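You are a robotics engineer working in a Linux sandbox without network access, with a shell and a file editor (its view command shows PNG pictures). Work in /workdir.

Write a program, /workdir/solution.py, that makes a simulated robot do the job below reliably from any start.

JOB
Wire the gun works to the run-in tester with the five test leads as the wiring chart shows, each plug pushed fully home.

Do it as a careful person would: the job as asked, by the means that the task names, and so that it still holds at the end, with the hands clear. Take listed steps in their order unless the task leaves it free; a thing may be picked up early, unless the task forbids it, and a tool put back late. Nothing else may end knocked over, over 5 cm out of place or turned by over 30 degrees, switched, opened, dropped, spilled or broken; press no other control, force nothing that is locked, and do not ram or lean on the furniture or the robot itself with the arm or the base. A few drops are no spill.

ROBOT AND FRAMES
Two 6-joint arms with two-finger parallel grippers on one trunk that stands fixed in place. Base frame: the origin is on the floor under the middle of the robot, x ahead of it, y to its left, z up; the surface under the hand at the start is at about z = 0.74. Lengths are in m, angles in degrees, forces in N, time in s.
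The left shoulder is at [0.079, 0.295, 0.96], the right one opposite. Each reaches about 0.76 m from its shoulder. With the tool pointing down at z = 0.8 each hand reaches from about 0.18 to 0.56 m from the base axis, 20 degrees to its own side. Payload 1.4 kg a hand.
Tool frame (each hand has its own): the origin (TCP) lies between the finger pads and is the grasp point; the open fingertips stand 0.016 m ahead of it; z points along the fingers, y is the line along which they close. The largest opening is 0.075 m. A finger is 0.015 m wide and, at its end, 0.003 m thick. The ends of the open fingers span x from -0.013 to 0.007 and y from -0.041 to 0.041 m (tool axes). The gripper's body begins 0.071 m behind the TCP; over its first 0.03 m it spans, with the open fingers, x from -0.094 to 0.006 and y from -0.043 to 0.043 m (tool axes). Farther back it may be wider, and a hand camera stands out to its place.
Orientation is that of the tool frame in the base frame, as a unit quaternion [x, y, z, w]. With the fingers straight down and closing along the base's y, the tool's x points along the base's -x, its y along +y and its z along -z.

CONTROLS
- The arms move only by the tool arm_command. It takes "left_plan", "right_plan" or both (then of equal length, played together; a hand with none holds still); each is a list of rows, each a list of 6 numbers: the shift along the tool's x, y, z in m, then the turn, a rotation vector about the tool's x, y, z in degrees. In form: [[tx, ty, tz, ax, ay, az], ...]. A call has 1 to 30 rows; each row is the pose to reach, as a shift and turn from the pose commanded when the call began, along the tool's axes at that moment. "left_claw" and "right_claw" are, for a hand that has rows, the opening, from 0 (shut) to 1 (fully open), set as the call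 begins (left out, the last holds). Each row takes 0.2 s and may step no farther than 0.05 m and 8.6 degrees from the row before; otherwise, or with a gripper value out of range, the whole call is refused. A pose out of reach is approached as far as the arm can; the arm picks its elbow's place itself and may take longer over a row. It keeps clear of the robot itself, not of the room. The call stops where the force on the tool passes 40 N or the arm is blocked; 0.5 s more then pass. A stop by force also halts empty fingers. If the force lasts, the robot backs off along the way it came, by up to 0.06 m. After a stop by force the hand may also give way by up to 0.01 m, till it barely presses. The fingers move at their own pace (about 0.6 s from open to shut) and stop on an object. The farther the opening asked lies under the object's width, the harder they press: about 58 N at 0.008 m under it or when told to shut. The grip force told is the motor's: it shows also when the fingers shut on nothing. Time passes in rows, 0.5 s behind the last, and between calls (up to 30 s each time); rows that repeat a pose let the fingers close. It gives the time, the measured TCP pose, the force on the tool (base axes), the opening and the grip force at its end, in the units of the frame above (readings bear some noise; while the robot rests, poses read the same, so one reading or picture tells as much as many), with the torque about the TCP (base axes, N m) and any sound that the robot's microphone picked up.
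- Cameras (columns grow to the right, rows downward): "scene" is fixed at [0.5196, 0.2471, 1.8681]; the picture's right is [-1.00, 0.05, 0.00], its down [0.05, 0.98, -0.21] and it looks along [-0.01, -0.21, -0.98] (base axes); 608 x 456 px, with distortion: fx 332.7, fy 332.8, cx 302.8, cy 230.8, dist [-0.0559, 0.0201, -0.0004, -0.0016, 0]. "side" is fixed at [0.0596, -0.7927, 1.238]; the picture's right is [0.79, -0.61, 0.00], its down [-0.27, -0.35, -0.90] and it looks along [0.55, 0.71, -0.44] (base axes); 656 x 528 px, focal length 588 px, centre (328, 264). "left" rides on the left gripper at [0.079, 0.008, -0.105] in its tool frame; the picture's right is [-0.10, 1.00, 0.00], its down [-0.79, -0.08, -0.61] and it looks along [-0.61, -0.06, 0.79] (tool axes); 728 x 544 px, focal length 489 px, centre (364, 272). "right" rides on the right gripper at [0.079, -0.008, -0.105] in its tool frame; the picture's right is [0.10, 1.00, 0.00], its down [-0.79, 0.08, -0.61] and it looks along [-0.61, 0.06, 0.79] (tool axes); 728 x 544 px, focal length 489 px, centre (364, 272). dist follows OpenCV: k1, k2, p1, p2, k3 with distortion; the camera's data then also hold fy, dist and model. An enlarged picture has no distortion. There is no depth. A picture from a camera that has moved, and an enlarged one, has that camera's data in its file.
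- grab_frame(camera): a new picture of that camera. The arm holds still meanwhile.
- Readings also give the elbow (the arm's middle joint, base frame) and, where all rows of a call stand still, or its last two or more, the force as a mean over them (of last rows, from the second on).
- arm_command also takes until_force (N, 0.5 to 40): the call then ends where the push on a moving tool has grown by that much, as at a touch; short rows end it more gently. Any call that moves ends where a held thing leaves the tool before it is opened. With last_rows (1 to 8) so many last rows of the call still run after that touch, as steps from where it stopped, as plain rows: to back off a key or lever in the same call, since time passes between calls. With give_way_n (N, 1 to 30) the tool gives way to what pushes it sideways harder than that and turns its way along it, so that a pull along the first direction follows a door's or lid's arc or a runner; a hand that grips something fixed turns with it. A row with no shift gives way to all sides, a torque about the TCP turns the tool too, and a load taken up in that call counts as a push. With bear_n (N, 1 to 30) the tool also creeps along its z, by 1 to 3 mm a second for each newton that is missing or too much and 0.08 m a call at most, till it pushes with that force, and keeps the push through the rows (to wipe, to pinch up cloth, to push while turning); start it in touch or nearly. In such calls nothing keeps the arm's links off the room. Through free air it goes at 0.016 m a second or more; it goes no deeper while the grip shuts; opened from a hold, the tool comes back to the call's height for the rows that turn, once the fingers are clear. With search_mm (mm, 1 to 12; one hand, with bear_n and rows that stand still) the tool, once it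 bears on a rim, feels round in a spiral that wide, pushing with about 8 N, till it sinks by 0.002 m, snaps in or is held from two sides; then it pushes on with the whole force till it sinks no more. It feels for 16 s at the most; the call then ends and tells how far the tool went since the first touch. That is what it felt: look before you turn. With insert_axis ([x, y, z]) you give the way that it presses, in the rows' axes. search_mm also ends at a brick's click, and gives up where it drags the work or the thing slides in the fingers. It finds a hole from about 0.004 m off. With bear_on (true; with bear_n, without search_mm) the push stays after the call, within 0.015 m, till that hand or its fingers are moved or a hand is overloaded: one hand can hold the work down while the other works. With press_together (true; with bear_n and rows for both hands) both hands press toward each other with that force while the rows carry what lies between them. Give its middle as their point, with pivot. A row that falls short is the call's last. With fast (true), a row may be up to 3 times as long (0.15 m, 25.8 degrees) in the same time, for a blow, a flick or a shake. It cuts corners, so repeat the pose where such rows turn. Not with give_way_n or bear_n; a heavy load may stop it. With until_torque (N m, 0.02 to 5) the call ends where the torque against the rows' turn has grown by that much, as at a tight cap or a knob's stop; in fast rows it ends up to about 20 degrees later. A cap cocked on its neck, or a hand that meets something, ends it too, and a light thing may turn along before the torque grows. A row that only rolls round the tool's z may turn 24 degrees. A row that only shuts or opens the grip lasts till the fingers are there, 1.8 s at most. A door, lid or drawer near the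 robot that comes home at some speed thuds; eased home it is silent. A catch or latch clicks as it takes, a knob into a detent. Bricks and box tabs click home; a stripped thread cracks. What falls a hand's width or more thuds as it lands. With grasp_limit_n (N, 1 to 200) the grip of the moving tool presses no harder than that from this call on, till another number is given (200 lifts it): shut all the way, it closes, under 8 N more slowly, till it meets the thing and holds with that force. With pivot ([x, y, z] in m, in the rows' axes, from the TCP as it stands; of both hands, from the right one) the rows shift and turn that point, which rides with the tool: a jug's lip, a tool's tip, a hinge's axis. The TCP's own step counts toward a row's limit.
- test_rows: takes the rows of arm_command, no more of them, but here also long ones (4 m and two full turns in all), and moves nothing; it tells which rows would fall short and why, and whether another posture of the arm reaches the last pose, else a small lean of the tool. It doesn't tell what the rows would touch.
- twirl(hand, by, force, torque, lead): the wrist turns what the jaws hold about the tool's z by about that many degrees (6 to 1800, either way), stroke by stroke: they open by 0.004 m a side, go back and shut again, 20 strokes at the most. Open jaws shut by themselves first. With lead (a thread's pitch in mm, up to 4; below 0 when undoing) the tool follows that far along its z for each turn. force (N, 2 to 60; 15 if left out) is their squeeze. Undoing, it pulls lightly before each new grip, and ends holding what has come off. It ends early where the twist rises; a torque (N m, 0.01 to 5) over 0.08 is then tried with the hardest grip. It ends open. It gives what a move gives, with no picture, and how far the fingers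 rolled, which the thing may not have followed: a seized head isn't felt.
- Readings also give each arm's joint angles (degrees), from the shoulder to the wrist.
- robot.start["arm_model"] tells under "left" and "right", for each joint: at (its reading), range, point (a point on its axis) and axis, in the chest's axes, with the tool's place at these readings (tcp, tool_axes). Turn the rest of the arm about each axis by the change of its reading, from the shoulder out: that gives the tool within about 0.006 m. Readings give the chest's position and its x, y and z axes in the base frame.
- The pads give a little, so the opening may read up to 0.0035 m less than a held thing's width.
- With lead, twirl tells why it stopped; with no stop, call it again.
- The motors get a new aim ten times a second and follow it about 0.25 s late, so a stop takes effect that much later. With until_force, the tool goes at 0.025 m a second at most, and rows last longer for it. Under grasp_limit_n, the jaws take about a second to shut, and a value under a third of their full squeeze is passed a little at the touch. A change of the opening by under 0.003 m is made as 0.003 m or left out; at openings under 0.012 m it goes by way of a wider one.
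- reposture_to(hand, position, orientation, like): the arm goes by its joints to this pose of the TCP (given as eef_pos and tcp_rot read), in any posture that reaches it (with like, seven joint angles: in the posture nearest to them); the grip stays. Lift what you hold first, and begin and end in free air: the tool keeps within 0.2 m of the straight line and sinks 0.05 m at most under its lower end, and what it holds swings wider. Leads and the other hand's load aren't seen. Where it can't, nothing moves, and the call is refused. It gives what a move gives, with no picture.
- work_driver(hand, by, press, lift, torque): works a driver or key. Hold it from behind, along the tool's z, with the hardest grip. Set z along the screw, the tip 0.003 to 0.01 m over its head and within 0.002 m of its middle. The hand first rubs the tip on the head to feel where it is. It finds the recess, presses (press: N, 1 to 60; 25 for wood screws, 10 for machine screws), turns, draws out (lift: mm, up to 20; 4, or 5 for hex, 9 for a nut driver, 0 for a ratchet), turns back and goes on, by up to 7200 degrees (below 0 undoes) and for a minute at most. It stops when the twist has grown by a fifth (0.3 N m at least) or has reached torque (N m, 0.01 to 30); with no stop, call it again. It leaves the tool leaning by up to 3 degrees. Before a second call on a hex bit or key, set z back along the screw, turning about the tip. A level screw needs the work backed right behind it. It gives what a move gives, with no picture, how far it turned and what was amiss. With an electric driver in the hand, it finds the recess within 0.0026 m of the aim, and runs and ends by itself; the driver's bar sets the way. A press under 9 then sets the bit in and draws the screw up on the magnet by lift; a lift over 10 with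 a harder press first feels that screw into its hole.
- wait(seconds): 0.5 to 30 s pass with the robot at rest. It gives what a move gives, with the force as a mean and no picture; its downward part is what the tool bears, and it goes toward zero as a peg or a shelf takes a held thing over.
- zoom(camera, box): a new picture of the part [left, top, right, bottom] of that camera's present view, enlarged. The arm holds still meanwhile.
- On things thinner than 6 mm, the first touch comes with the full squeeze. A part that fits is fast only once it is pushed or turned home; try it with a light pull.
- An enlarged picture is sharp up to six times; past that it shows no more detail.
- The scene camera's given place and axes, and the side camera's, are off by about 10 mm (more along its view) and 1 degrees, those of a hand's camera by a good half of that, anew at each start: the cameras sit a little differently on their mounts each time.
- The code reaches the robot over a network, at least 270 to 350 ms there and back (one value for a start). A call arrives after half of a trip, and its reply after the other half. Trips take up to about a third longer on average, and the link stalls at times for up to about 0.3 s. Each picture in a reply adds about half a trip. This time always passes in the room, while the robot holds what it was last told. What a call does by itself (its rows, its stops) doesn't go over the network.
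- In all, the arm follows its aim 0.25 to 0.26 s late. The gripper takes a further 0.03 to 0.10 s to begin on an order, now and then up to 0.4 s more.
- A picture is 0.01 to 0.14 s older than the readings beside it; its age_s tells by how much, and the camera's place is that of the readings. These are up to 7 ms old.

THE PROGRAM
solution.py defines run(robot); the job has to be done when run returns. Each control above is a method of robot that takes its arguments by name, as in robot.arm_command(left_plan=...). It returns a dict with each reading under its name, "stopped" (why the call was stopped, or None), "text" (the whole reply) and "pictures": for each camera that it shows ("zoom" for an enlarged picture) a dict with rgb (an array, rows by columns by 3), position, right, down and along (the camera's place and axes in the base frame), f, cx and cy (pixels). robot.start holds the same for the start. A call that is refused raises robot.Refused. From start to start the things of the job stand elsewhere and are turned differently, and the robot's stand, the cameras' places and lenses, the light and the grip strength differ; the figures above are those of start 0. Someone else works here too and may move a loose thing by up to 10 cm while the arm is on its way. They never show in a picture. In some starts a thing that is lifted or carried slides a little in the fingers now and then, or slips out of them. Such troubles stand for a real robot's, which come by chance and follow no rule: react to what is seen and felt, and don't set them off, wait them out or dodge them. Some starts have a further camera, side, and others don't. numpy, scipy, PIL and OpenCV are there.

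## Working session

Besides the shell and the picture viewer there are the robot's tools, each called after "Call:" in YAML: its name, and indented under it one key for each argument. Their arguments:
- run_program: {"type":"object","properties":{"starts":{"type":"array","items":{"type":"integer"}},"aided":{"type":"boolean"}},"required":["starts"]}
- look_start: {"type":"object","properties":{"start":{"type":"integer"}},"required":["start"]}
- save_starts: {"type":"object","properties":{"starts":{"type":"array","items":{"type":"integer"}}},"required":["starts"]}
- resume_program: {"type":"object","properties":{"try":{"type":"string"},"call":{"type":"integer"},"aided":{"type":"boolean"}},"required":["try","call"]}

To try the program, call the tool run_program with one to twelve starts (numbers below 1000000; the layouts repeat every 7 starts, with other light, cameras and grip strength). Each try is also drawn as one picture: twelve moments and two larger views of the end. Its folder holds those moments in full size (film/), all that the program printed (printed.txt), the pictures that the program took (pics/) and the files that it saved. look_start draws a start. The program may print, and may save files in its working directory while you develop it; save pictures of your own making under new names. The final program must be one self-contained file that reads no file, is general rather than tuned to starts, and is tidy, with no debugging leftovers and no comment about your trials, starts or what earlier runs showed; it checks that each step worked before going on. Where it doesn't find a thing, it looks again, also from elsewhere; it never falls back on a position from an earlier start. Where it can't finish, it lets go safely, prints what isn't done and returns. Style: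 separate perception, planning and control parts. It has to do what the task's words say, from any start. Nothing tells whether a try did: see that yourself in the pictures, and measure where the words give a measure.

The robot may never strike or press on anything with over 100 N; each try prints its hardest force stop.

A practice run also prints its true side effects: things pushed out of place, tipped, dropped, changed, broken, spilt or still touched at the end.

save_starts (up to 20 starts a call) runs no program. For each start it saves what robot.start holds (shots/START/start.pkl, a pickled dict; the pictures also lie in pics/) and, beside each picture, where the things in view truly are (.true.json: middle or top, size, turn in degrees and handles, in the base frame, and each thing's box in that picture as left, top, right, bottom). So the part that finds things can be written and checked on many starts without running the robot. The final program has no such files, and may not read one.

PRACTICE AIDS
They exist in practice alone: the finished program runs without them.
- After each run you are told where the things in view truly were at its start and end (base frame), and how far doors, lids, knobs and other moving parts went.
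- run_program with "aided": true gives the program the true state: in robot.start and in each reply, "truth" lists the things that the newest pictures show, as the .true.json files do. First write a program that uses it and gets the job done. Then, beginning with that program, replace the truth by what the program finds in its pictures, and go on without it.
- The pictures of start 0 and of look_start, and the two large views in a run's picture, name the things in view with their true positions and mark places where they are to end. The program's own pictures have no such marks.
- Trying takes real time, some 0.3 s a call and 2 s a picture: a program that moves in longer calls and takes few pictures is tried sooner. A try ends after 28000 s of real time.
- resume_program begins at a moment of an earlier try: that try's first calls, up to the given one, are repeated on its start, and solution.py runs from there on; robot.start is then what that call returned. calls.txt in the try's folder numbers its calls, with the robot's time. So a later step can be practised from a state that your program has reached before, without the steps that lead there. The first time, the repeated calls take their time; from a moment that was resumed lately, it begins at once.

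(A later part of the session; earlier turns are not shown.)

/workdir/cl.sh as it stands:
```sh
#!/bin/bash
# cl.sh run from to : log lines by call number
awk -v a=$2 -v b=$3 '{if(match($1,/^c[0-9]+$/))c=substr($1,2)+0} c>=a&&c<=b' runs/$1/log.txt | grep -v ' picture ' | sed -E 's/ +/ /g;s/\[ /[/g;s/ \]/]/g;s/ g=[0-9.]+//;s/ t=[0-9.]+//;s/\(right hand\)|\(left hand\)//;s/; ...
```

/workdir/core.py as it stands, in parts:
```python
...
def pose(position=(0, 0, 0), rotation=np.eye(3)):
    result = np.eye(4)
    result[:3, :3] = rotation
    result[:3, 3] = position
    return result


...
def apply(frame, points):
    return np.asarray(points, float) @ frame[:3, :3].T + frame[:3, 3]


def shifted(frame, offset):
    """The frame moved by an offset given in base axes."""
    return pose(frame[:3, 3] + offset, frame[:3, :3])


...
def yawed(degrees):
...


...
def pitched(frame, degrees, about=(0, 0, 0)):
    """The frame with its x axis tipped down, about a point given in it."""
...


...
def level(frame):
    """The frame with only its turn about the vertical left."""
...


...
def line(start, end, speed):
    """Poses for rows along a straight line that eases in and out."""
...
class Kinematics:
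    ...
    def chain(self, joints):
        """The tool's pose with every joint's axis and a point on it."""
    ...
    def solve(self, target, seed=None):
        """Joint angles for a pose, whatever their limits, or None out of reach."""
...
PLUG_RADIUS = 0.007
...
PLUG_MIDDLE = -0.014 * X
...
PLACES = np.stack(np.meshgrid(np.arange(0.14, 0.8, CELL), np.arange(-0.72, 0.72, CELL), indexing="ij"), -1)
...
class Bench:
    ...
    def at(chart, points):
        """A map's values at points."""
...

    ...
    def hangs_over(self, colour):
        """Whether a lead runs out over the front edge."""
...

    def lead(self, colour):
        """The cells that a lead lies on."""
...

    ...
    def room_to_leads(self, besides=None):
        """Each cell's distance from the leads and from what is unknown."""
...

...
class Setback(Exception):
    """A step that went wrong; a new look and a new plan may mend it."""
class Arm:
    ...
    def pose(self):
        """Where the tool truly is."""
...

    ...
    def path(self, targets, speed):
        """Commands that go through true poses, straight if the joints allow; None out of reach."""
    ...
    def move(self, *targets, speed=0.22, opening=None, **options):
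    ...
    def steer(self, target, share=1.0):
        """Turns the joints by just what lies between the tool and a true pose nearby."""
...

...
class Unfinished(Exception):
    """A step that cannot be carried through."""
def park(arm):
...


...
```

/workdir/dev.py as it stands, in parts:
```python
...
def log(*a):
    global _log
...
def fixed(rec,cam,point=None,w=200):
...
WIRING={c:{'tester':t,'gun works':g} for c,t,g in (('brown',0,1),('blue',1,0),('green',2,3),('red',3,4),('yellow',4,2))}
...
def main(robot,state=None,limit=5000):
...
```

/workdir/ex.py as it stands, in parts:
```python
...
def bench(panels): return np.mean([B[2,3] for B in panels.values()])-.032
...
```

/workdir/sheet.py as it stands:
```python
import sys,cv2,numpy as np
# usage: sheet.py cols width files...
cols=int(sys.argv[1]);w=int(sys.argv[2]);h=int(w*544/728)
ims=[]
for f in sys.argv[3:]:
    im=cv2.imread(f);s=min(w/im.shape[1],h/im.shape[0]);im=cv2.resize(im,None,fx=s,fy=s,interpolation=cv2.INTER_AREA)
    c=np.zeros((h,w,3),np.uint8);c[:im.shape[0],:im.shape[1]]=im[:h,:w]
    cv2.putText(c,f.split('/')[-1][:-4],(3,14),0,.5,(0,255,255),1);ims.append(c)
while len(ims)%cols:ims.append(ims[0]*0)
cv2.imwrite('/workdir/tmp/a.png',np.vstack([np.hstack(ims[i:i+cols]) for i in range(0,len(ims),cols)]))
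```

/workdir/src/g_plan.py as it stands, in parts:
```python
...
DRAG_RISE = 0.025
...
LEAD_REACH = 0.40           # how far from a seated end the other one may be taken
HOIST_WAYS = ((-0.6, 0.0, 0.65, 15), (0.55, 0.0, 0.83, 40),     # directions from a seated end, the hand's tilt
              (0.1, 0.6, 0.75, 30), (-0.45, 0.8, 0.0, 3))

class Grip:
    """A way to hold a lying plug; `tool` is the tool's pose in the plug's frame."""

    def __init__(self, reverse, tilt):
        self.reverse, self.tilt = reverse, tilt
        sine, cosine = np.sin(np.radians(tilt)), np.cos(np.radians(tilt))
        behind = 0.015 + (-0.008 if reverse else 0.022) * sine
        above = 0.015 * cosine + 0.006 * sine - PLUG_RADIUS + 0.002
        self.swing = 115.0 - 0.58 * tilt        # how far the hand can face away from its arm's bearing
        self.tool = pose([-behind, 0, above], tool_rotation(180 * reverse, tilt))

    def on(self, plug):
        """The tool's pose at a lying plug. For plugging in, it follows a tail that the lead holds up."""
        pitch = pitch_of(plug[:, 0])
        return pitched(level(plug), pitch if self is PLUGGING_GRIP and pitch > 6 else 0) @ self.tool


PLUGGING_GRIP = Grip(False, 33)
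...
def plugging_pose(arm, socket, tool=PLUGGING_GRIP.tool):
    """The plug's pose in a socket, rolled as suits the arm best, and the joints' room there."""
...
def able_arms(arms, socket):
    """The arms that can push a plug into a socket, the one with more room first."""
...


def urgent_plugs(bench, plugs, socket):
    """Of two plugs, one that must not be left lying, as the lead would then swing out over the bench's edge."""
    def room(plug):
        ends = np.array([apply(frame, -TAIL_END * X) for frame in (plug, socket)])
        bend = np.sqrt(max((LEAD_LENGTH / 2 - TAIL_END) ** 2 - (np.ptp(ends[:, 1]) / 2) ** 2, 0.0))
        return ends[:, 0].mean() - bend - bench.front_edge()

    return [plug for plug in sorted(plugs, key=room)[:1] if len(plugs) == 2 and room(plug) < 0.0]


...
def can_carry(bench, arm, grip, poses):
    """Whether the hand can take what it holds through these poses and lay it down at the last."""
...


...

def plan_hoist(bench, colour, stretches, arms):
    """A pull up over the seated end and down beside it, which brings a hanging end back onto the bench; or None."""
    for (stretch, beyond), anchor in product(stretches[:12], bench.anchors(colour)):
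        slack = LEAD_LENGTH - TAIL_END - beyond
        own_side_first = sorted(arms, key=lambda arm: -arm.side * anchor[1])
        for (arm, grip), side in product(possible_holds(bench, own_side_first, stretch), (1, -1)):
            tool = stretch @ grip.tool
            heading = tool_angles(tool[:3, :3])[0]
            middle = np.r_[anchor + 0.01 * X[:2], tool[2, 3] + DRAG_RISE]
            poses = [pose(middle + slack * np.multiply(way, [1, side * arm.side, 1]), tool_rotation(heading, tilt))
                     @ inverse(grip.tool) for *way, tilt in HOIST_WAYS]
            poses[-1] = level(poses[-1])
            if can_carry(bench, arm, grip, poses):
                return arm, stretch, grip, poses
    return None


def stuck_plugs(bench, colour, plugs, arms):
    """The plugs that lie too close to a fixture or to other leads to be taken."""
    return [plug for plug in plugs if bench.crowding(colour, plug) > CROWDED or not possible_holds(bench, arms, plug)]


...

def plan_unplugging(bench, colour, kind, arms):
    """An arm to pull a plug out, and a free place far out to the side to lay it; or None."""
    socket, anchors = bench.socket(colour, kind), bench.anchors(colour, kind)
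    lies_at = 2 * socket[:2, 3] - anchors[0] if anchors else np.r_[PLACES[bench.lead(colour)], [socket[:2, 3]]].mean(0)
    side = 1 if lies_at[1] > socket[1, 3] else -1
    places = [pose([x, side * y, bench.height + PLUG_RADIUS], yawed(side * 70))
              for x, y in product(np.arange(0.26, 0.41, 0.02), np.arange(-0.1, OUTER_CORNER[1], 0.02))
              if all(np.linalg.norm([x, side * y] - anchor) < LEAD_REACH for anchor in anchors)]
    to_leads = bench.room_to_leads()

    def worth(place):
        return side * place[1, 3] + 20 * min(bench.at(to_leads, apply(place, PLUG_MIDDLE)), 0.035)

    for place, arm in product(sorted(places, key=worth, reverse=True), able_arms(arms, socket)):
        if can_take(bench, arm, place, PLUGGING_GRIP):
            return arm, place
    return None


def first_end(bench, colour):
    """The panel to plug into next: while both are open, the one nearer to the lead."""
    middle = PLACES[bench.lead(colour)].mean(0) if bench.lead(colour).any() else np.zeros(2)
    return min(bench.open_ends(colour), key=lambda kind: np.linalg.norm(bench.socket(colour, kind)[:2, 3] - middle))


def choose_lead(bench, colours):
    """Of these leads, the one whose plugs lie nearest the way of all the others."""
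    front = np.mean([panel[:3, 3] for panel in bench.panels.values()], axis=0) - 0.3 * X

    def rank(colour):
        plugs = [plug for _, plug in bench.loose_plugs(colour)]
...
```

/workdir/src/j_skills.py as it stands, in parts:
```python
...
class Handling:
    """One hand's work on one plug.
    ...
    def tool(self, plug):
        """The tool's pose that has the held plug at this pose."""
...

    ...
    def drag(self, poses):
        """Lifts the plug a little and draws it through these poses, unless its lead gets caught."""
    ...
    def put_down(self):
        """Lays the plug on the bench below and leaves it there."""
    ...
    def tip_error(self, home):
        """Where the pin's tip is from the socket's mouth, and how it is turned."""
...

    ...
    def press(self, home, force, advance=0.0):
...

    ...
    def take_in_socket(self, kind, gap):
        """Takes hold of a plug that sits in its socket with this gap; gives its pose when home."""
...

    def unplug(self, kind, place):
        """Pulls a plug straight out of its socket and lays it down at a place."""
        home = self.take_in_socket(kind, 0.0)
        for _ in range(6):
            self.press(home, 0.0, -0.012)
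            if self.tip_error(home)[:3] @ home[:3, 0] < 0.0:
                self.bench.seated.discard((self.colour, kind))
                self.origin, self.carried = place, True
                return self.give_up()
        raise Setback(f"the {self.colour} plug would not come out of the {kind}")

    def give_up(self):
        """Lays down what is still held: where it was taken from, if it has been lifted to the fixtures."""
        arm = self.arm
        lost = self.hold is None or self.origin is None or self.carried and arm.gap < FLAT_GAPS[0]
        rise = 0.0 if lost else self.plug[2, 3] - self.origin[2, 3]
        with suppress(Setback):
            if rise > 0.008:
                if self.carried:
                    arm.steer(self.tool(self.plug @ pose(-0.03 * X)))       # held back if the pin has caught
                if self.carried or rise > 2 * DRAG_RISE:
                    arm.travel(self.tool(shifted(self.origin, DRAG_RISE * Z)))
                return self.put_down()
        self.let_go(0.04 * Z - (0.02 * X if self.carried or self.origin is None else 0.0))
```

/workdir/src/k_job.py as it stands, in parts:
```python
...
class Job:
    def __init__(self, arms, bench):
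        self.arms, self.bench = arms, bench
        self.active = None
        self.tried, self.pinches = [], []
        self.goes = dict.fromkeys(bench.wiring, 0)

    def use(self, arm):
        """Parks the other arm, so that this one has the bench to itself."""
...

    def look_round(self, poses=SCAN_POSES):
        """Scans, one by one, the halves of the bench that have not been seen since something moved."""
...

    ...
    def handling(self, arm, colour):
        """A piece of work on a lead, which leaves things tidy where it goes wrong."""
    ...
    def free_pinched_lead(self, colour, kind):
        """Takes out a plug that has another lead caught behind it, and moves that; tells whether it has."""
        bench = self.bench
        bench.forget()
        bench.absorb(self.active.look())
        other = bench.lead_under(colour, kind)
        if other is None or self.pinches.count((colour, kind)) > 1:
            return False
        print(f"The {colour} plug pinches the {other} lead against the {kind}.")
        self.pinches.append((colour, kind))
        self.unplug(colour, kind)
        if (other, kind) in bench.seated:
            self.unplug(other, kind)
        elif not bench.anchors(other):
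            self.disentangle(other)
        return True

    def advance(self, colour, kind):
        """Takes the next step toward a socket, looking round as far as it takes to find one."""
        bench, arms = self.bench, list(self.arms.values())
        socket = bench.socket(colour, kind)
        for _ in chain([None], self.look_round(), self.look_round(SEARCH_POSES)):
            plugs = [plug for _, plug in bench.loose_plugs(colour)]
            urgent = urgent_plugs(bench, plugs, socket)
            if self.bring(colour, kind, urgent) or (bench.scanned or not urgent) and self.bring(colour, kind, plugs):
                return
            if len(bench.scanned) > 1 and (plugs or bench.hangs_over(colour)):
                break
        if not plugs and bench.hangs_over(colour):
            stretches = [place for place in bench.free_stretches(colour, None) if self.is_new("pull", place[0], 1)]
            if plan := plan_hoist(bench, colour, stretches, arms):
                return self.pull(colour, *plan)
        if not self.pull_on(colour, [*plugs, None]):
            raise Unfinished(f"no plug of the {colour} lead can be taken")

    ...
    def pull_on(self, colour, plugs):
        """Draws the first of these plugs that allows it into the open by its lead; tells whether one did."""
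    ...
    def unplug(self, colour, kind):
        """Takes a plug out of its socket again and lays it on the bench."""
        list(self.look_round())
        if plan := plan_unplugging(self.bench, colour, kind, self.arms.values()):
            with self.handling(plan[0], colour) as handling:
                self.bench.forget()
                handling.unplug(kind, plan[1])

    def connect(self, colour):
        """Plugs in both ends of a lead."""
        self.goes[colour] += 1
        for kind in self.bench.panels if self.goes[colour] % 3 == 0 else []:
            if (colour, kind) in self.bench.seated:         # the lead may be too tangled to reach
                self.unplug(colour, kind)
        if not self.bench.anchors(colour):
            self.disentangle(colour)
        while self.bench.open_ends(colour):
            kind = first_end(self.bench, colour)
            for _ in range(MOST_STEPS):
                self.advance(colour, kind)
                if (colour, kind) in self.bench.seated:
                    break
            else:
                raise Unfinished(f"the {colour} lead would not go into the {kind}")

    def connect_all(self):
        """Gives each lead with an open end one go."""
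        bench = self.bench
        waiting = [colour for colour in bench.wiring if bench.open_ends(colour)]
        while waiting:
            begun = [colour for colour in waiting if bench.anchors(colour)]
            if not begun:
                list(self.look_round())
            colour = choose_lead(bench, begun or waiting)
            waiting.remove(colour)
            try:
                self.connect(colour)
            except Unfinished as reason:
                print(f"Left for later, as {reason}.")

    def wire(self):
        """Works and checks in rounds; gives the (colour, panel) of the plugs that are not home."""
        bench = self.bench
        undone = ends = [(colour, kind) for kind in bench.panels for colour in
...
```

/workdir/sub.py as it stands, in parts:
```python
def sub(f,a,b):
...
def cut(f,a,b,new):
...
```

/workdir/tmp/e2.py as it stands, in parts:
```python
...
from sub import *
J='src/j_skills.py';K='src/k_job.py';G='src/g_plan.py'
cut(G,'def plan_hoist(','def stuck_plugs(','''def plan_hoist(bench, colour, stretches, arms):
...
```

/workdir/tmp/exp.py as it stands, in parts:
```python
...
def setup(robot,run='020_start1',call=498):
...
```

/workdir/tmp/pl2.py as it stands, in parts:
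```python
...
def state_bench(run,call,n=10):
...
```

```bash
cd /workdir; export OMP_NUM_THREADS=1; r=runs/034_start112; grep -v picture $r/log.txt | tail -17 | sed -E 's/ +/ /g;s/\[ /[/g;s/ \]/]/g;s/ g=[0-9.]+//;s/0\.([0-9]{3})[0-9]/.\1/g;s/; the commanded.*//' | cut -c1-150; grep -E 'side|scene' $r/log.txt | awk '{printf "%s ",$3}'; python3 sheet.py 5 300 $(grep -E 'side|scene' $r/log.txt | awk -v r=$r '{printf "%s/p%03d.jpg ",r,$3}') $(grep -E 'side|scene' $r/log.txt | awk -v r=$r '{printf "%s/p%03d.jpg ",r,$3+1}')
```

```text
 c844 t=1526.5 l n=8 [.423 .045 .888] [-12. 26.2 0.9] e=[-11.6 4.7 -6.1 1.4 2.4 -0.3] F=[-2.3 1.5 -4.] gap=0.002 
 c847 t=1529.9 l n=7 [.479 .047 .874] [-13.7 30.3 1.5] e=[-35.9 6.4 -34.7 3.6 9.2 -2.] F=[2.1 -5.3 -5.5] gap=0.002 
 c848 t=1531.5 l n=4 [0.475 .048 .871] [-14.1 29. 1.3] e=[-4.5 0.4 -3.1 0.2 1.3 -0.5] F=[-2.6 0.6 -2.3] gap=0.002 
 c851 t=1534.3 l n=5 [.458 .085 .880] [-13.4 29.3 -1.1] e=[-19.2 -6.2 -20.8 0.1 5.5 -1.9] F=[1. -4.3 -5.9] gap=0.002 
 c852 t=1535.9 l n=4 [.455 .082 0.879] [-14.1 28.8 -2.3] e=[-2.8 -3.7 -1.2 -1. 0.8 -0.8] F=[-1.4 -0.3 -2.4] gap=0.002 
 c855 t=1538.7 l n=5 [.430 .117 .876] [-14. 26.2 -3.1] e=[-15.5 -17.3 -17.9 -2.2 4.4 -2.7] F=[0.4 -5.9 -6.6] gap=0.002 
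 c856 t=1540.3 l n=4 [.430 .110 .876] [-14.6 26.6 -4.8] e=[0. -7.1 0.4 -1.7 0. -0.8] F=[-2. -1.5 -2.8] gap=0.002 
 c859 t=1543.4 l n=6 [.413 .148 0.838] [-11. 18.5 -0.3] e=[16.3 -3.7 10.8 -1.2 -3.7 0.7] F=[-4.4 0.2 -0.7] gap=0.002 
 c860 t=1544.9 l n=3 [.424 .145 .844] [-10.6 20.8 -0.5] e=[11.6 -2.4 6.8 -0.6 -2.3 0.4] F=[-2. -1.6 -1.] gap=0.002 
 c863 t=1548.3 l n=7 [.371 0.164 .782] [-10.8 5.6 0.1] e=[12. -1.6 5.3 -0.5 -2.6 0.8] F=[-0.1 -0.5 0.4] gap=0.002 
 c866 t=1550.7 l n=3 [.371 .163 .769] [-11.1 3.2 -0.1] e=[-0.2 -0.6 0.8 -0.2 -0.2 -0.2] F=[-1.4 -0.4 2.] gap=0.002 
 c867 t=1552.2 l n=3 [.374 .162 .757] [-10.8 3.6 -0.1] e=[1.9 -1.3 5.2 -0.4 -0.8 -0.2] F=[-1.2 -0.4 3.5] gap=0.002 
 c868 t=1553.6 l n=3 [.374 .162 .756] [-10.8 3.5 -0.1] e=[4.6 -2.4 8.7 -0.6 -1.3 -0.1] F=[-0.3 -1.6 5.] gap=0.002 
 c869 t=1555.3 l n=2 [.373 .161 .757] [-10.9 3.6 -0.6] e=[3.6 -3.8 9.8 -1.1 -1.3 -0.3] F=[-4.1 0.8 1.9] gap=.028 || left hand out of reach, approached
 c870 t=1557.0 l n=4 [.367 .167 .796] [-11. 4.5 -0.6] e=[-5.9 6.2 -16.7 -0.2 -0.9 0.] F=[1.8 -0.2 -2.] gap=.028 
 c871 t=1558.4 l n=3 [.363 .172 .784] [-11.1 5.4 -0.7] e=[-3.4 5.4 -11.6 -0.3 -0.9 -0.1] F=[1.5 -1.2 0.] gap=.028 
 c872 t=1561.8 l n=13 [.265 .461 .954] [0.2 -0.4 0.9] e=[-4. 1.8 4.8 0.9 0.3 0.3] F=[-1.2 -0.8 -1.] gap=.028 
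11 13 15 17 19 21 23 25 27 29 
```

View /workdir/tmp/a.png

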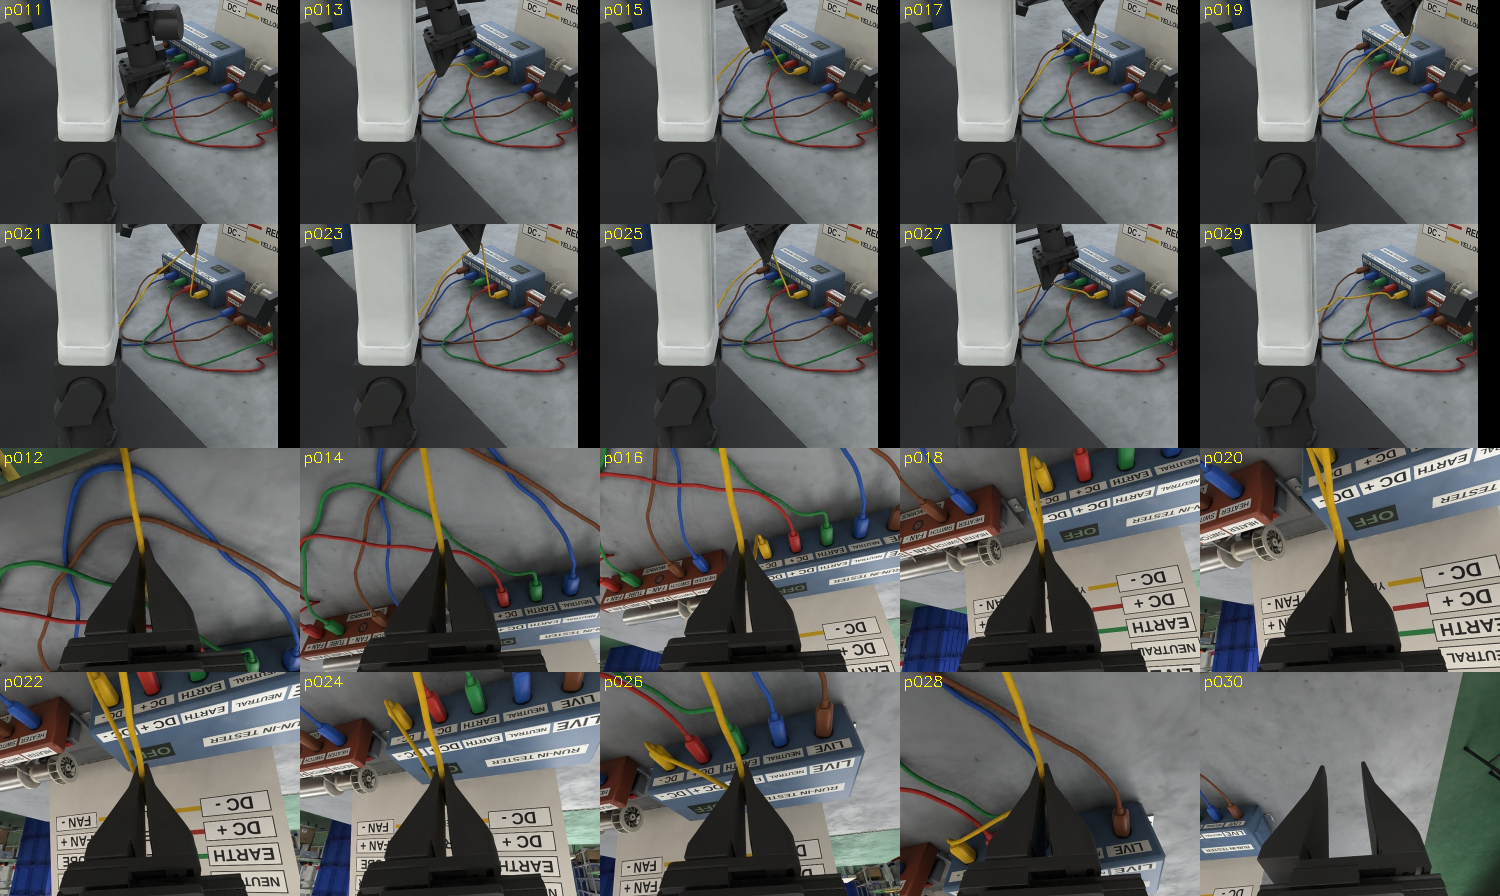

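```bash
cd /workdir; export OMP_NUM_THREADS=1; cat > tmp/e3.py <<'E'
import sys;sys.path.insert(0,'/workdir')
from sub import *
J='src/j_skills.py';K='src/k_job.py';G='src/g_plan.py'
cut(G,'def plan_hoist(','def stuck_plugs(','')
cut(G,'HOIST_WAYS =','\n\nclass Grip','HOIST = np.array([0.03, 0.0, 0.36])         # from where a plug is to lie\n')
cut(G,'def plan_unplugging(','def first_end(','''def plan_unplugging(bench, colour, kind, arms):
    """An arm to pull a plug out, and the plug's way from there to a free place far out to the side; or None.

    A lead whose other end is loose is hoisted on the way, which draws that end up from wherever it is.
    """
    socket, anchors = bench.socket(colour, kind), bench.anchors(colour, kind)
    lies_at = 2 * socket[:2, 3] - anchors[0] if anchors else np.r_[PLACES[bench.lead(colour)], [socket[:2, 3]]].mean(0)
    own_side = 1 if lies_at[1] > socket[1, 3] else -1
    places = [pose([x, side * y, bench.height + PLUG_RADIUS], yawed(side * 65))
              for side in ([own_side] if anchors else [1, -1])
              for x, y in product(np.arange(0.26, 0.41 if anchors else 0.55, 0.02),
                                  np.arange(-0.1 if anchors else 0.4, 0.57, 0.02))
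              if all(np.linalg.norm([x, side * y] - anchor) < LEAD_REACH for anchor in anchors)]
    to_leads = bench.room_to_leads()

    def worth(place):
        x, y = place[:2, 3]
        room = min(bench.at(to_leads, apply(place, PLUG_MIDDLE)), 0.035)
        return 20 * room + (own_side * y if anchors else x + abs(y) + 0.1 * own_side * y)

    homes = {arm: plugging_pose(arm, socket)[0] for arm in able_arms(arms, socket)}
    for place, (arm, home) in product(sorted(places, key=worth, reverse=True), homes.items()):
        over = shifted(place, 0.09 * Z) if anchors else pitched(shifted(place, HOIST), -30)
        poses = [shifted(home @ pose(-0.07 * X), 0.06 * Z), over, shifted(place, DRAG_RISE * Z)]
        if can_carry(bench, arm, PLUGGING_GRIP, poses):
            return arm, poses
    return None


''')
cut(J,'    def unplug(self','    def give_up(','''    def unplug(self, kind):
        """Pulls a plug straight out of its socket, and on till its pin is well clear."""
        home = self.take_in_socket(kind, 0.0)
        for _ in range(6):
            self.press(home, 0.0, -0.012)
            if self.tip_error(home)[:3] @ home[:3, 0] < 0.0:
                self.bench.seated.discard((self.colour, kind))
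                self.origin, self.carried = level(home @ pose(-0.12 * X)), True
                self.origin[2, 3] = self.bench.height + PLUG_RADIUS + 0.002
                return self.arm.steer(self.tool(self.plug @ pose(-0.02 * X)))
        raise Setback(f"the {self.colour} plug would not come out of the {kind}")

''')
cut(K,'''        if not plugs and bench.hangs_over(colour):''','''        if not self.pull_on(colour, [*plugs, None]):''','''        if not plugs and bench.hangs_over(colour):
            raise Unfinished(f"the {colour} lead hangs over the bench's edge")
''')
sub(K,'''        bench, arms = self.bench, list(self.arms.values())
        socket = bench.socket(colour, kind)
        for _ in chain(''','''        bench = self.bench
        for _ in chain(''')
sub(K,"urgent_plugs(bench, plugs, socket)","urgent_plugs(bench, plugs, bench.socket(colour, kind))")
sub(K,'''                handling.unplug(kind, plan[1])
''','''                handling.unplug(kind)
                handling.drag(plan[1])
                handling.put_down()
''')
cut(K,'''        self.goes[colour] += 1''','''        if not self.bench.anchors(colour):
            self.disentangle''','')
sub(K,"        self.goes = dict.fromkeys(bench.wiring, 0)\n","")
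sub(K,'''                print(f"Left for later, as {reason}.")
''','''                print(f"Left for later, as {reason}.")
                for kind in bench.panels:           # or the next leads would bury it
                    if (colour, kind) in bench.seated:
                        self.unplug(colour, kind)
''')
E
python3 tmp/e3.py && ./build.sh; cat > tmp/t3.py <<'E'
import sys;sys.path[:0]=['/workdir','/workdir/tmp']
from dev import *
from pl2 import state_bench
arms,b=state_bench('032_start112',806,18);full=set(b.seated)|{('yellow','gun works')}
for c in WIRING:
  for k in b.panels:
    for both in (0,1):
      b.seated={e for e in full if both or e[0]!=c or e[1]==k};t=time.time();p=plan_unplugging(b,c,k,arms)
      print(c,k[:3],both,p and (p[0].hand,[P[:3,3].round(2).tolist() for P in p[1][1:]], bool(setattr(p[0],'commanded',plugging_pose(p[0],b.socket(c,k))[0]@pose(-.04*X)@PLUGGING_GRIP.tool) or setattr(p[0],'joints',p[0].kinematics.solve(p[0].commanded)) or p[0].path([P@PLUGGING_GRIP.tool for P in p[1]],.2))),round(time.time()-t,1))
E
python3 tmp/t3.py
```

```text
brown gun 0 ('left', [[0.57, 0.56, 1.1], [0.54, 0.56, 0.77]], True) 0.2
brown gun 1 ('left', [[0.26, -0.14, 0.83], [0.26, -0.14, 0.77]], True) 0.2
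brown tes 0 ('right', [[0.57, -0.56, 1.1], [0.54, -0.56, 0.77]], True) 0.3
brown tes 1 ('left', [[0.34, 0.28, 0.83], [0.34, 0.28, 0.77]], True) 0.2
blue gun 0 ('left', [[0.57, 0.56, 1.1], [0.54, 0.56, 0.77]], True) 0.2
blue gun 1 ('right', [[0.28, -0.2, 0.83], [0.28, -0.2, 0.77]], True) 0.2
blue tes 0 ('right', [[0.57, -0.56, 1.1], [0.54, -0.56, 0.77]], True) 0.2
blue tes 1 ('left', [[0.32, 0.32, 0.83], [0.32, 0.32, 0.77]], True) 0.2
green gun 0 ('left', [[0.57, 0.56, 1.1], [0.54, 0.56, 0.77]], True) 0.3
green gun 1 ('right', [[0.34, -0.26, 0.83], [0.34, -0.26, 0.77]], True) 0.2
green tes 0 ('right', [[0.57, -0.56, 1.1], [0.54, -0.56, 0.77]], True) 0.2
green tes 1 ('right', [[0.26, 0.16, 0.83], [0.26, 0.16, 0.77]], True) 0.2
red gun 0 ('left', [[0.57, 0.56, 1.1], [0.54, 0.56, 0.77]], True) 0.3
red gun 1 ('right', [[0.32, -0.3, 0.83], [0.32, -0.3, 0.77]], True) 0.2
red tes 0 ('right', [[0.57, -0.56, 1.1], [0.54, -0.56, 0.77]], True) 0.2
red tes 1 ('left', [[0.38, 0.12, 0.83], [0.38, 0.12, 0.77]], True) 0.2
yellow gun 0 ('left', [[0.57, 0.56, 1.1], [0.54, 0.56, 0.77]], True) 0.3
yellow gun 1 ('right', [[0.3, -0.34, 0.83], [0.3, -0.34, 0.77]], True) 0.2
yellow tes 0 ('left', [[0.57, 0.56, 1.1], [0.54, 0.56, 0.77]], True) 0.2
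yellow tes 1 ('left', [[0.34, 0.24, 0.83], [0.34, 0.24, 0.77]], True) 0.2
```

```bash
cd /workdir; cat > solution.py <<'E'
import sys;sys.path.insert(0,"/workdir")
from dev import *
def run(robot):
    main(robot,"/workdir/runs/032_start112/s806.state",1200)
E
```

```text
(no output)
```

Call:
resume_program:
  try: "032_start112"
  call: 806

```text
start 112: the program ran to its end; ended at 1819 s after 232 calls; force stops 0; side effects: ri yellow lead a on the floor; ri yellow lead b on the floor; picture: runs/035_start112/film.png
truly, at the start (base frame, m): brown test lead middle [0.541, -0.326, 0.743]; brown plug middle [0.388, -0.349, 0.747], turned 36.0 degrees; brown plug middle [0.388, -0.301, 0.747], turned 40.0 degrees; blue test lead middle [0.532, 0.314, 0.749]; blue plug middle [0.389, 0.269, 0.747], turned 49.0 degrees; blue plug middle [0.378, 0.316, 0.747], turned 11.0 degrees; green test lead middle [0.62, 0.291, 0.743]; green plug middle [0.465, 0.284, 0.747], turned 59.0 degrees; green plug middle [0.471, 0.332, 0.747], turned 52.0 degrees; red test lead middle [0.546, -0.43, 0.743]; red plug middle [0.392, -0.436, 0.747], turned -27.0 degrees; red plug middle [0.397, -0.388, 0.747], turned -69.0 degrees; yellow test lead middle [0.63, 0.448, 0.743]; yellow plug middle [0.48, 0.416, 0.747], turned 3.0 degrees; yellow plug middle [0.477, 0.464, 0.747], turned -59.0 degrees; wiring chart middle [0.692, 0.004, 0.907], turned -89.0 degrees
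truly, at the end (base frame, m): brown test lead middle [0.339, 0.045, 0.755]; brown plug middle [0.467, 0.213, 0.776], turned 89.0 degrees; brown plug middle [0.467, -0.111, 0.776], turned -51.0 degrees; blue test lead middle [0.327, 0.05, 0.755]; blue plug middle [0.467, 0.169, 0.776], turned -81.0 degrees; blue plug middle [0.467, -0.067, 0.776], turned -70.0 degrees; green test lead middle [0.349, -0.045, 0.756]; green plug middle [0.467, -0.199, 0.776], turned 146.0 degrees; green plug middle [0.467, 0.125, 0.776], turned -79.0 degrees; red test lead middle [0.369, -0.101, 0.755]; red plug middle [0.467, 0.081, 0.776], turned -70.0 degrees; red plug middle [0.467, -0.243, 0.776], turned -52.0 degrees; yellow test lead middle [0.266, 0.542, 0.005]; yellow plug middle [0.092, 0.523, 0.007], turned 8.0 degrees
Left for later, as the yellow lead hangs over the bench's edge.
Left for later, as no plug of the yellow lead can be taken.
Left for later, as no plug of the yellow lead can be taken.
Left for later, as no plug of the yellow lead can be taken.
Left for later, as no plug of the yellow lead can be taken.
Left for later, as no plug of the yellow lead can be taken.
```

```bash
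cd /workdir; export OMP_NUM_THREADS=1; W=200 ./cl.sh 035_start112 826 860 | grep -v '> '; ls runs/035_start112/film
```

```text
 c826 r n=5 [.281 -.102 .940] [0.1 -10.6 -0.2] e=[1.1 -2.5 0.1 -0.2 0.5 0.2] F=[1. -0.8 -0.4] gap=.074 
PRINT Left for later, as the yellow lead hangs over the bench's edge.
 c828 r n=11 [.268 -.458 .950] [-0.1 -0.4 -0.1] e=[-1.6 1. 0.6 -0.1 0.4 -0.3] F=[-2.6 2.4 -0.7] gap=.074 
 c829 l n=15 [0.423 .042 .820] [0.2 32.8 -0.6] e=[-0.7 0.1 1.7 -0.7 0.2 -0.2] F=[0.2 0.2 0.9] gap=.028 
 c831 l n=3 [.433 0.038 .794] [0.4 32.8 0.2] e=[-2.6 -0.9 -0.1 -0.5 0.4 0.1] F=[0.1 -0.4 1.1] gap=.028 
 c832 l n=3 [.444 .040 .784] [0.1 33.3 0.1] e=[-1.3 -0.1 0.8 -0.3 0. 0.] F=[4.2 -5.2 -1.2] gap=.028 
 c833 l n=2 [.444 0.041 .783] [0.3 33.5 0.2] e=[-1.5 -0. 0.1 -0.2 -0.2 0.2] F=[-1. -0.2 1.2] gap=.013 
 c834 l n=14 [.442 .039 .783] [0.8 34.8 -1.3] e=[7.7 -2.3 -0.4 -1.8 -1.4 0.5] F=[-0.9 3.1 -0.6] gap=.013 
 c835 l n=14 [.440 0.039 .783] [1.5 36.5 -2.7] e=[17.9 -3.5 0.1 -3.2 -3.1 1.3] F=[7.2 -0.3 0.4] gap=.012 
 c836 l n=14 [.407 .044 .776] [0.3 33.1 0.4] e=[-3.6 1. -7.5 -0.2 0.5 0.1] F=[-0.1 0.8 0.] gap=.013 || heard: pop
 c837 l n=3 [.388 .045 .778] [0.1 32.9 0.8] e=[-2.8 2.1 -5.5 0.3 0.9 -0.2] F=[1.3 -0.7 0.1] gap=.013 
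 c838 l n=3 [.385 .048 .797] [0.1 32.5 1.2] e=[-3.9 2.4 -6.1 0.3 0.4 -0.1] F=[0.2 -0.5 -1.2] gap=.013 
 c839 l n=30 [.529 .533 0.782] [65.1 33.2 -0.] e=[0.5 -2.4 1.9 -0.3 0.1 0.1] F=[2.9 0.4 1.] gap=.012 {'until_force': 14.0}
 c840 l n=3 [0.529 .531 .775] [65.2 33.1 -0.] e=[0.1 -1.9 2.9 -0.5 0.1 0.] F=[-0.2 0.3 0.5] gap=.012 
 c841 l n=3 [.529 0.532 .757] [65.1 33.2 -0.1] e=[-0. -3.6 2. -0.8 0.2 -0.1] F=[-6. -2.5 1.5] gap=.012 
 c842 l n=2 [.530 .532 .756] [65.2 33.6 -0.3] e=[0.5 -2.4 1.4 -0.5 -0.2 0.1] F=[-0.2 -1. 0.6] gap=.028 
 c843 l n=4 [.529 .531 .807] [65.1 33.1 -0.3] e=[-0.5 -0.9 -4.5 -0.5 0.1 -0.1] F=[7. 2.4 -2.6] gap=.028 || heard: thud
 c844 l n=18 [.272 .459 .948] [0.3 0.7 -0.7] e=[3.1 -0.3 -1.4 -0.7 -0.7 0.3] F=[1.4 0.2 0.5] gap=.028 || heard: thud, thud
 c845 r n=12 [.433 -0.081 .863] [30.1 15.1 0.3] e=[-0.1 -0.5 2.3 0.3 0. 0.1] F=[-2.6 -2.1 -0.2] gap=.074 
 c848 r n=3 [.432 -0.121 .860] [25.9 14.4 -0.] e=[0.1 0.6 -1.1 -0.3 0.5 -0.] F=[1.3 1.3 -0.9] gap=.074 
 c851 r n=4 [.430 -.205 .860] [15. 14.5 0.] e=[-0.3 -1.2 -1.2 -0.1 0.5 0.2] F=[2.4 0. -0.8] gap=.074 
 c854 r n=3 [.429 -.245 .860] [8.8 14.4 0.1] e=[-0.6 -0.4 -1.1 0. 0.6 0.1] F=[1.3 0.8 1.] gap=.074 
 c857 r n=9 [.271 -.458 .948] [-0. 0. 0.3] e=[1.1 0.8 -1.9 0.3 -0.1 -0.1] F=[-0.2 0.7 -1.3] gap=.074 
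 c858 l n=10 [.429 .216 .859] [-11.7 15.3 -0.5] e=[-0.5 -0.9 3.4 -0.6 -0.2 -0.] F=[-2.4 1.2 0.2] gap=.074 
00_1472s.png
01_1472s.png
02_1568s.png
03_1568s.png
04_1568s.png
05_1654s.png
06_1654s.png
07_1743s.png
08_1743s.png
09_1743s.png
10_1819s.png
11_1819s.png
```

```bash
cd /workdir; export OMP_NUM_THREADS=1; cat > tmp/e4.py <<'E'
import sys;sys.path.insert(0,'/workdir')
from sub import *
J='src/j_skills.py';K='src/k_job.py';G='src/g_plan.py'
cut(G,'HOIST =','\n\nclass Grip','HOIST = np.array([0.56, 0.46, 0.55])        # over the bench, from where a whole lead hangs free\n')
cut(G,'    places = [pose([x, side * y, bench.height + PLUG_RADIUS], yawed(side * 65))','def first_end(','''    places = [pose([x, side * y, bench.height + PLUG_RADIUS], yawed(side * (70 if anchors else 105)))
              for side in ([own_side] if anchors else [1, -1])
              for x, y in product(np.arange(0.26 if anchors else 0.3, 0.41, 0.02), np.arange(-0.1 if anchors else 0.42, 0.57, 0.02))
              if all(np.linalg.norm([x, side * y] - anchor) < LEAD_REACH for anchor in anchors)]
    to_leads = bench.room_to_leads()

    def worth(place):
        room = min(bench.at(to_leads, apply(place, PLUG_MIDDLE)), 0.035)
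        return 20 * room + (own_side * place[1, 3] if anchors else abs(place[1, 3]) + 0.1 * own_side * place[1, 3])

    homes = {arm: plugging_pose(arm, socket)[0] for arm in able_arms(arms, socket)}
    for place, (arm, home) in product(sorted(places, key=worth, reverse=True), homes.items()):
        side = np.sign(place[1, 3])
        hoisted = pitched(pose(HOIST * [1, side, 1] + bench.height * Z, yawed(side * 25)), -55)
        poses = [shifted(home @ pose(-0.07 * X), 0.06 * Z), *([] if anchors else [hoisted]),
                 shifted(place, 0.09 * Z), shifted(place, DRAG_RISE * Z)]
        if can_carry(bench, arm, PLUGGING_GRIP, poses):
            return arm, poses
    return None


''')
E
python3 tmp/e4.py && ./build.sh; python3 tmp/t3.py | grep ' 0 '; cat > solution.py <<'E'
import sys;sys.path[:0]=["/workdir","/workdir/tmp"]
from dev import *
from exp import setup
def run(robot):
  try:
    rec,arms,b,job=setup(robot,'032_start112',806)
    job.active=job.active or arms['left']
    list(job.look_round())
    arm,poses=plan_unplugging(b,'yellow','tester',list(arms.values()))
    h=Handling(job.use(arm),b,'yellow');h.unplug('tester')
    def pics():
        fixed(rec,'side');fixed(rec,'scene',np.array([0.4,0.35,0.8]),330)
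    last=shifted(arm.pose,DRAG_RISE*Z);arm.move(last)
    for P in poses:
        T=h.tool(P);L=line(last,T,0.05)
        for Q in ((L[len(L)//3],L[2*len(L)//3],T) if len(L)>30 else (T,)):
            try: arm.move(Q,speed=0.1,until_force=22)
            except Setback as e: log('SETBACK',e)
            if len(L)>30: pics()
        last=T
    h.put_down();pics();park(arm);pics()
  except BaseException: log(traceback.format_exc())
E
```

```text
brown gun 0 ('left', [[0.56, 0.46, 1.29], [0.3, 0.56, 0.83], [0.3, 0.56, 0.77]], True) 0.2
brown tes 0 ('right', [[0.56, -0.46, 1.29], [0.3, -0.56, 0.83], [0.3, -0.56, 0.77]], True) 0.3
blue gun 0 ('left', [[0.56, 0.46, 1.29], [0.3, 0.56, 0.83], [0.3, 0.56, 0.77]], True) 0.2
blue tes 0 ('right', [[0.56, -0.46, 1.29], [0.3, -0.56, 0.83], [0.3, -0.56, 0.77]], True) 0.2
green gun 0 ('left', [[0.56, 0.46, 1.29], [0.3, 0.56, 0.83], [0.3, 0.56, 0.77]], True) 0.3
green tes 0 ('right', [[0.56, -0.46, 1.29], [0.3, -0.56, 0.83], [0.3, -0.56, 0.77]], True) 0.2
red gun 0 ('left', [[0.56, 0.46, 1.29], [0.3, 0.56, 0.83], [0.3, 0.56, 0.77]], True) 0.3
red tes 0 ('right', [[0.56, -0.46, 1.29], [0.3, -0.56, 0.83], [0.3, -0.56, 0.77]], True) 0.2
yellow gun 0 ('left', [[0.56, 0.46, 1.29], [0.3, 0.56, 0.83], [0.3, 0.56, 0.77]], True) 0.2
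yellow tes 0 ('left', [[0.56, 0.46, 1.29], [0.3, 0.56, 0.83], [0.3, 0.56, 0.77]], True) 0.1
```

Call:
resume_program:
  try: "032_start112"
  call: 806

```text
start 112: the program ran to its end; ended at 1611 s after 63 calls; force stops 0; side effects: none; picture: runs/036_start112/film.png
truly, at the start (base frame, m): brown test lead middle [0.541, -0.326, 0.743]; brown plug middle [0.388, -0.349, 0.747], turned 36.0 degrees; brown plug middle [0.388, -0.301, 0.747], turned 40.0 degrees; blue test lead middle [0.532, 0.314, 0.749]; blue plug middle [0.389, 0.269, 0.747], turned 49.0 degrees; blue plug middle [0.378, 0.316, 0.747], turned 11.0 degrees; green test lead middle [0.62, 0.291, 0.743]; green plug middle [0.465, 0.284, 0.747], turned 59.0 degrees; green plug middle [0.471, 0.332, 0.747], turned 52.0 degrees; red test lead middle [0.546, -0.43, 0.743]; red plug middle [0.392, -0.436, 0.747], turned -27.0 degrees; red plug middle [0.397, -0.388, 0.747], turned -69.0 degrees; yellow test lead middle [0.63, 0.448, 0.743]; yellow plug middle [0.48, 0.416, 0.747], turned 3.0 degrees; yellow plug middle [0.477, 0.464, 0.747], turned -59.0 degrees; wiring chart middle [0.692, 0.004, 0.907], turned -89.0 degrees
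truly, at the end (base frame, m): brown test lead middle [0.339, 0.045, 0.755]; brown plug middle [0.467, 0.213, 0.776], turned 89.0 degrees; brown plug middle [0.467, -0.111, 0.776], turned -51.0 degrees; blue test lead middle [0.327, 0.05, 0.755]; blue plug middle [0.467, 0.169, 0.776], turned -81.0 degrees; blue plug middle [0.467, -0.067, 0.776], turned -70.0 degrees; green test lead middle [0.349, -0.045, 0.756]; green plug middle [0.467, -0.199, 0.776], turned 146.0 degrees; green plug middle [0.467, 0.125, 0.776], turned -79.0 degrees; red test lead middle [0.369, -0.101, 0.756]; red plug middle [0.467, 0.081, 0.776], turned -70.0 degrees; red plug middle [0.467, -0.243, 0.776], turned -50.0 degrees; yellow test lead middle [0.272, 0.438, 0.744]; yellow plug middle [0.356, 0.54, 0.747], turned -151.0 degrees; yellow plug middle [0.408, 0.345, 0.747], turned 148.0 degrees
```

```bash
cd /workdir; export OMP_NUM_THREADS=1; r=runs/036_start112; grep -v -e picture -e '> ' $r/log.txt | tail -15 | sed -E 's/ +/ /g;s/\[ /[/g;s/ \]/]/g;s/ g=[0-9.]+//;s/0\.([0-9]{3})[0-9]/.\1/g;s/; the commanded.*//' | cut -c1-170; python3 sheet.py 4 370 $(grep -E 'side' $r/log.txt | awk -v r=$r '{printf "%s/p%03d.jpg ",r,$3}') $(grep -E 'scene' $r/log.txt | tail -4| awk -v r=$r '{printf "%s/p%03d.jpg ",r,$3}')
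```

```text
 c839 t=1531.2 l n=3 [.377 .046 .778] [0.1 32.7 1.] e=[-3.2 1.9 -5.4 0.3 1. -0.1] F=[1.4 -0.8 -0.5] gap=.013 
 c840 t=1532.8 l n=3 [.374 .049 .798] [0.1 32. 1.3] e=[-3. 2.7 -5.8 0.3 0.8 -0.1] F=[2.1 -4. -2.9] gap=.013 
 c841 t=1535.7 l n=5 [.374 .043 .844] [0.5 32.7 0.2] e=[0.4 1.9 0.5 0.2 0.3 0.1] F=[4.2 -6.6 -1.2] gap=.013 {'until_force': 22}
 c842 t=1545.4 l n=13 [.427 .182 .988] [8.7 51.2 0.1] e=[-2.7 0.1 -3.6 -0. 1. -0.1] F=[-0.4 -0.3 -0.7] gap=.013 {'until_force': 22}
 c845 t=1556.0 l n=13 [.482 .321 1.1348] [17.3 70.2 -0.4] e=[-3.8 0.6 -2.2 -0.5 0.4 0.] F=[-6.1 -0.8 -5.8] gap=.012 {'until_force': 22}
 c848 t=1565.9 l n=12 [.534 .450 1.2699] [25. 87.8 -0.9] e=[-3.5 1.4 -1.6 -0.9 -0.1 -0.] F=[-6.4 -0.7 -7.6] gap=.012 {'until_force': 22}
 c851 t=1574.9 l n=11 [.455 .479 1.1238] [52.8 68.7 -0.5] e=[-1.6 -0.6 1.9 -0.3 -0.3 -0.4] F=[0.8 0.1 0.8] gap=.013 {'until_force': 22}
 c854 t=1583.7 l n=11 [.377 .506 .977] [79.9 49.8 -0.5] e=[-1.5 -1. 0.7 -0.3 -0.5 -0.2] F=[-0.2 -0.2 0.7] gap=.013 {'until_force': 22}
 c857 t=1592.0 l n=10 [.306 .531 .845] [104.7 32.6 -0.2] e=[-0. -2.7 0.7 -0.4 -0.4 -0.3] F=[0.7 -0.6 0.5] gap=.013 {'until_force': 22}
 c860 t=1596.7 l n=6 [.306 .532 .781] [104.9 32.5 -0.4] e=[0.1 -2.1 1.5 -0.4 -0.6 -0.] F=[0.3 -0.2 0.5] gap=.013 {'until_force': 22}
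 c861 t=1598.1 l n=3 [.306 .530 .773] [105.1 32.5 -0.4] e=[0.3 -1.9 0.8 -0.4 -0.6 0.1] F=[0.5 0.2 0.5] gap=.012 
 c862 t=1599.5 l n=3 [.307 .530 .758] [105.1 32.8 0.] e=[0.1 -3.6 1.5 -0.7 -0.6 0.2] F=[-2. -0.2 1.6] gap=.012 
 c863 t=1601.8 l n=2 [.307 0.531 .758] [105.2 32.8 -0.] e=[-0.2 -3.1 1.7 -0.7 -0.7 0.4] F=[-0.1 0.3 -0.4] gap=.028 
 c864 t=1603.5 l n=4 [.304 .527 0.809] [105.3 32.4 0.2] e=[-1.9 -3.8 -4.8 -0.4 0.1 -0.1] F=[0. 0. -2.] gap=.028 
 c867 t=1609.9 l n=23 [.269 .458 .948] [0.5 0.9 -0.7] e=[0.1 -1.7 -1.6 -0.7 -1. 0.3] F=[-1.6 -1. 0.1] gap=.028 
```

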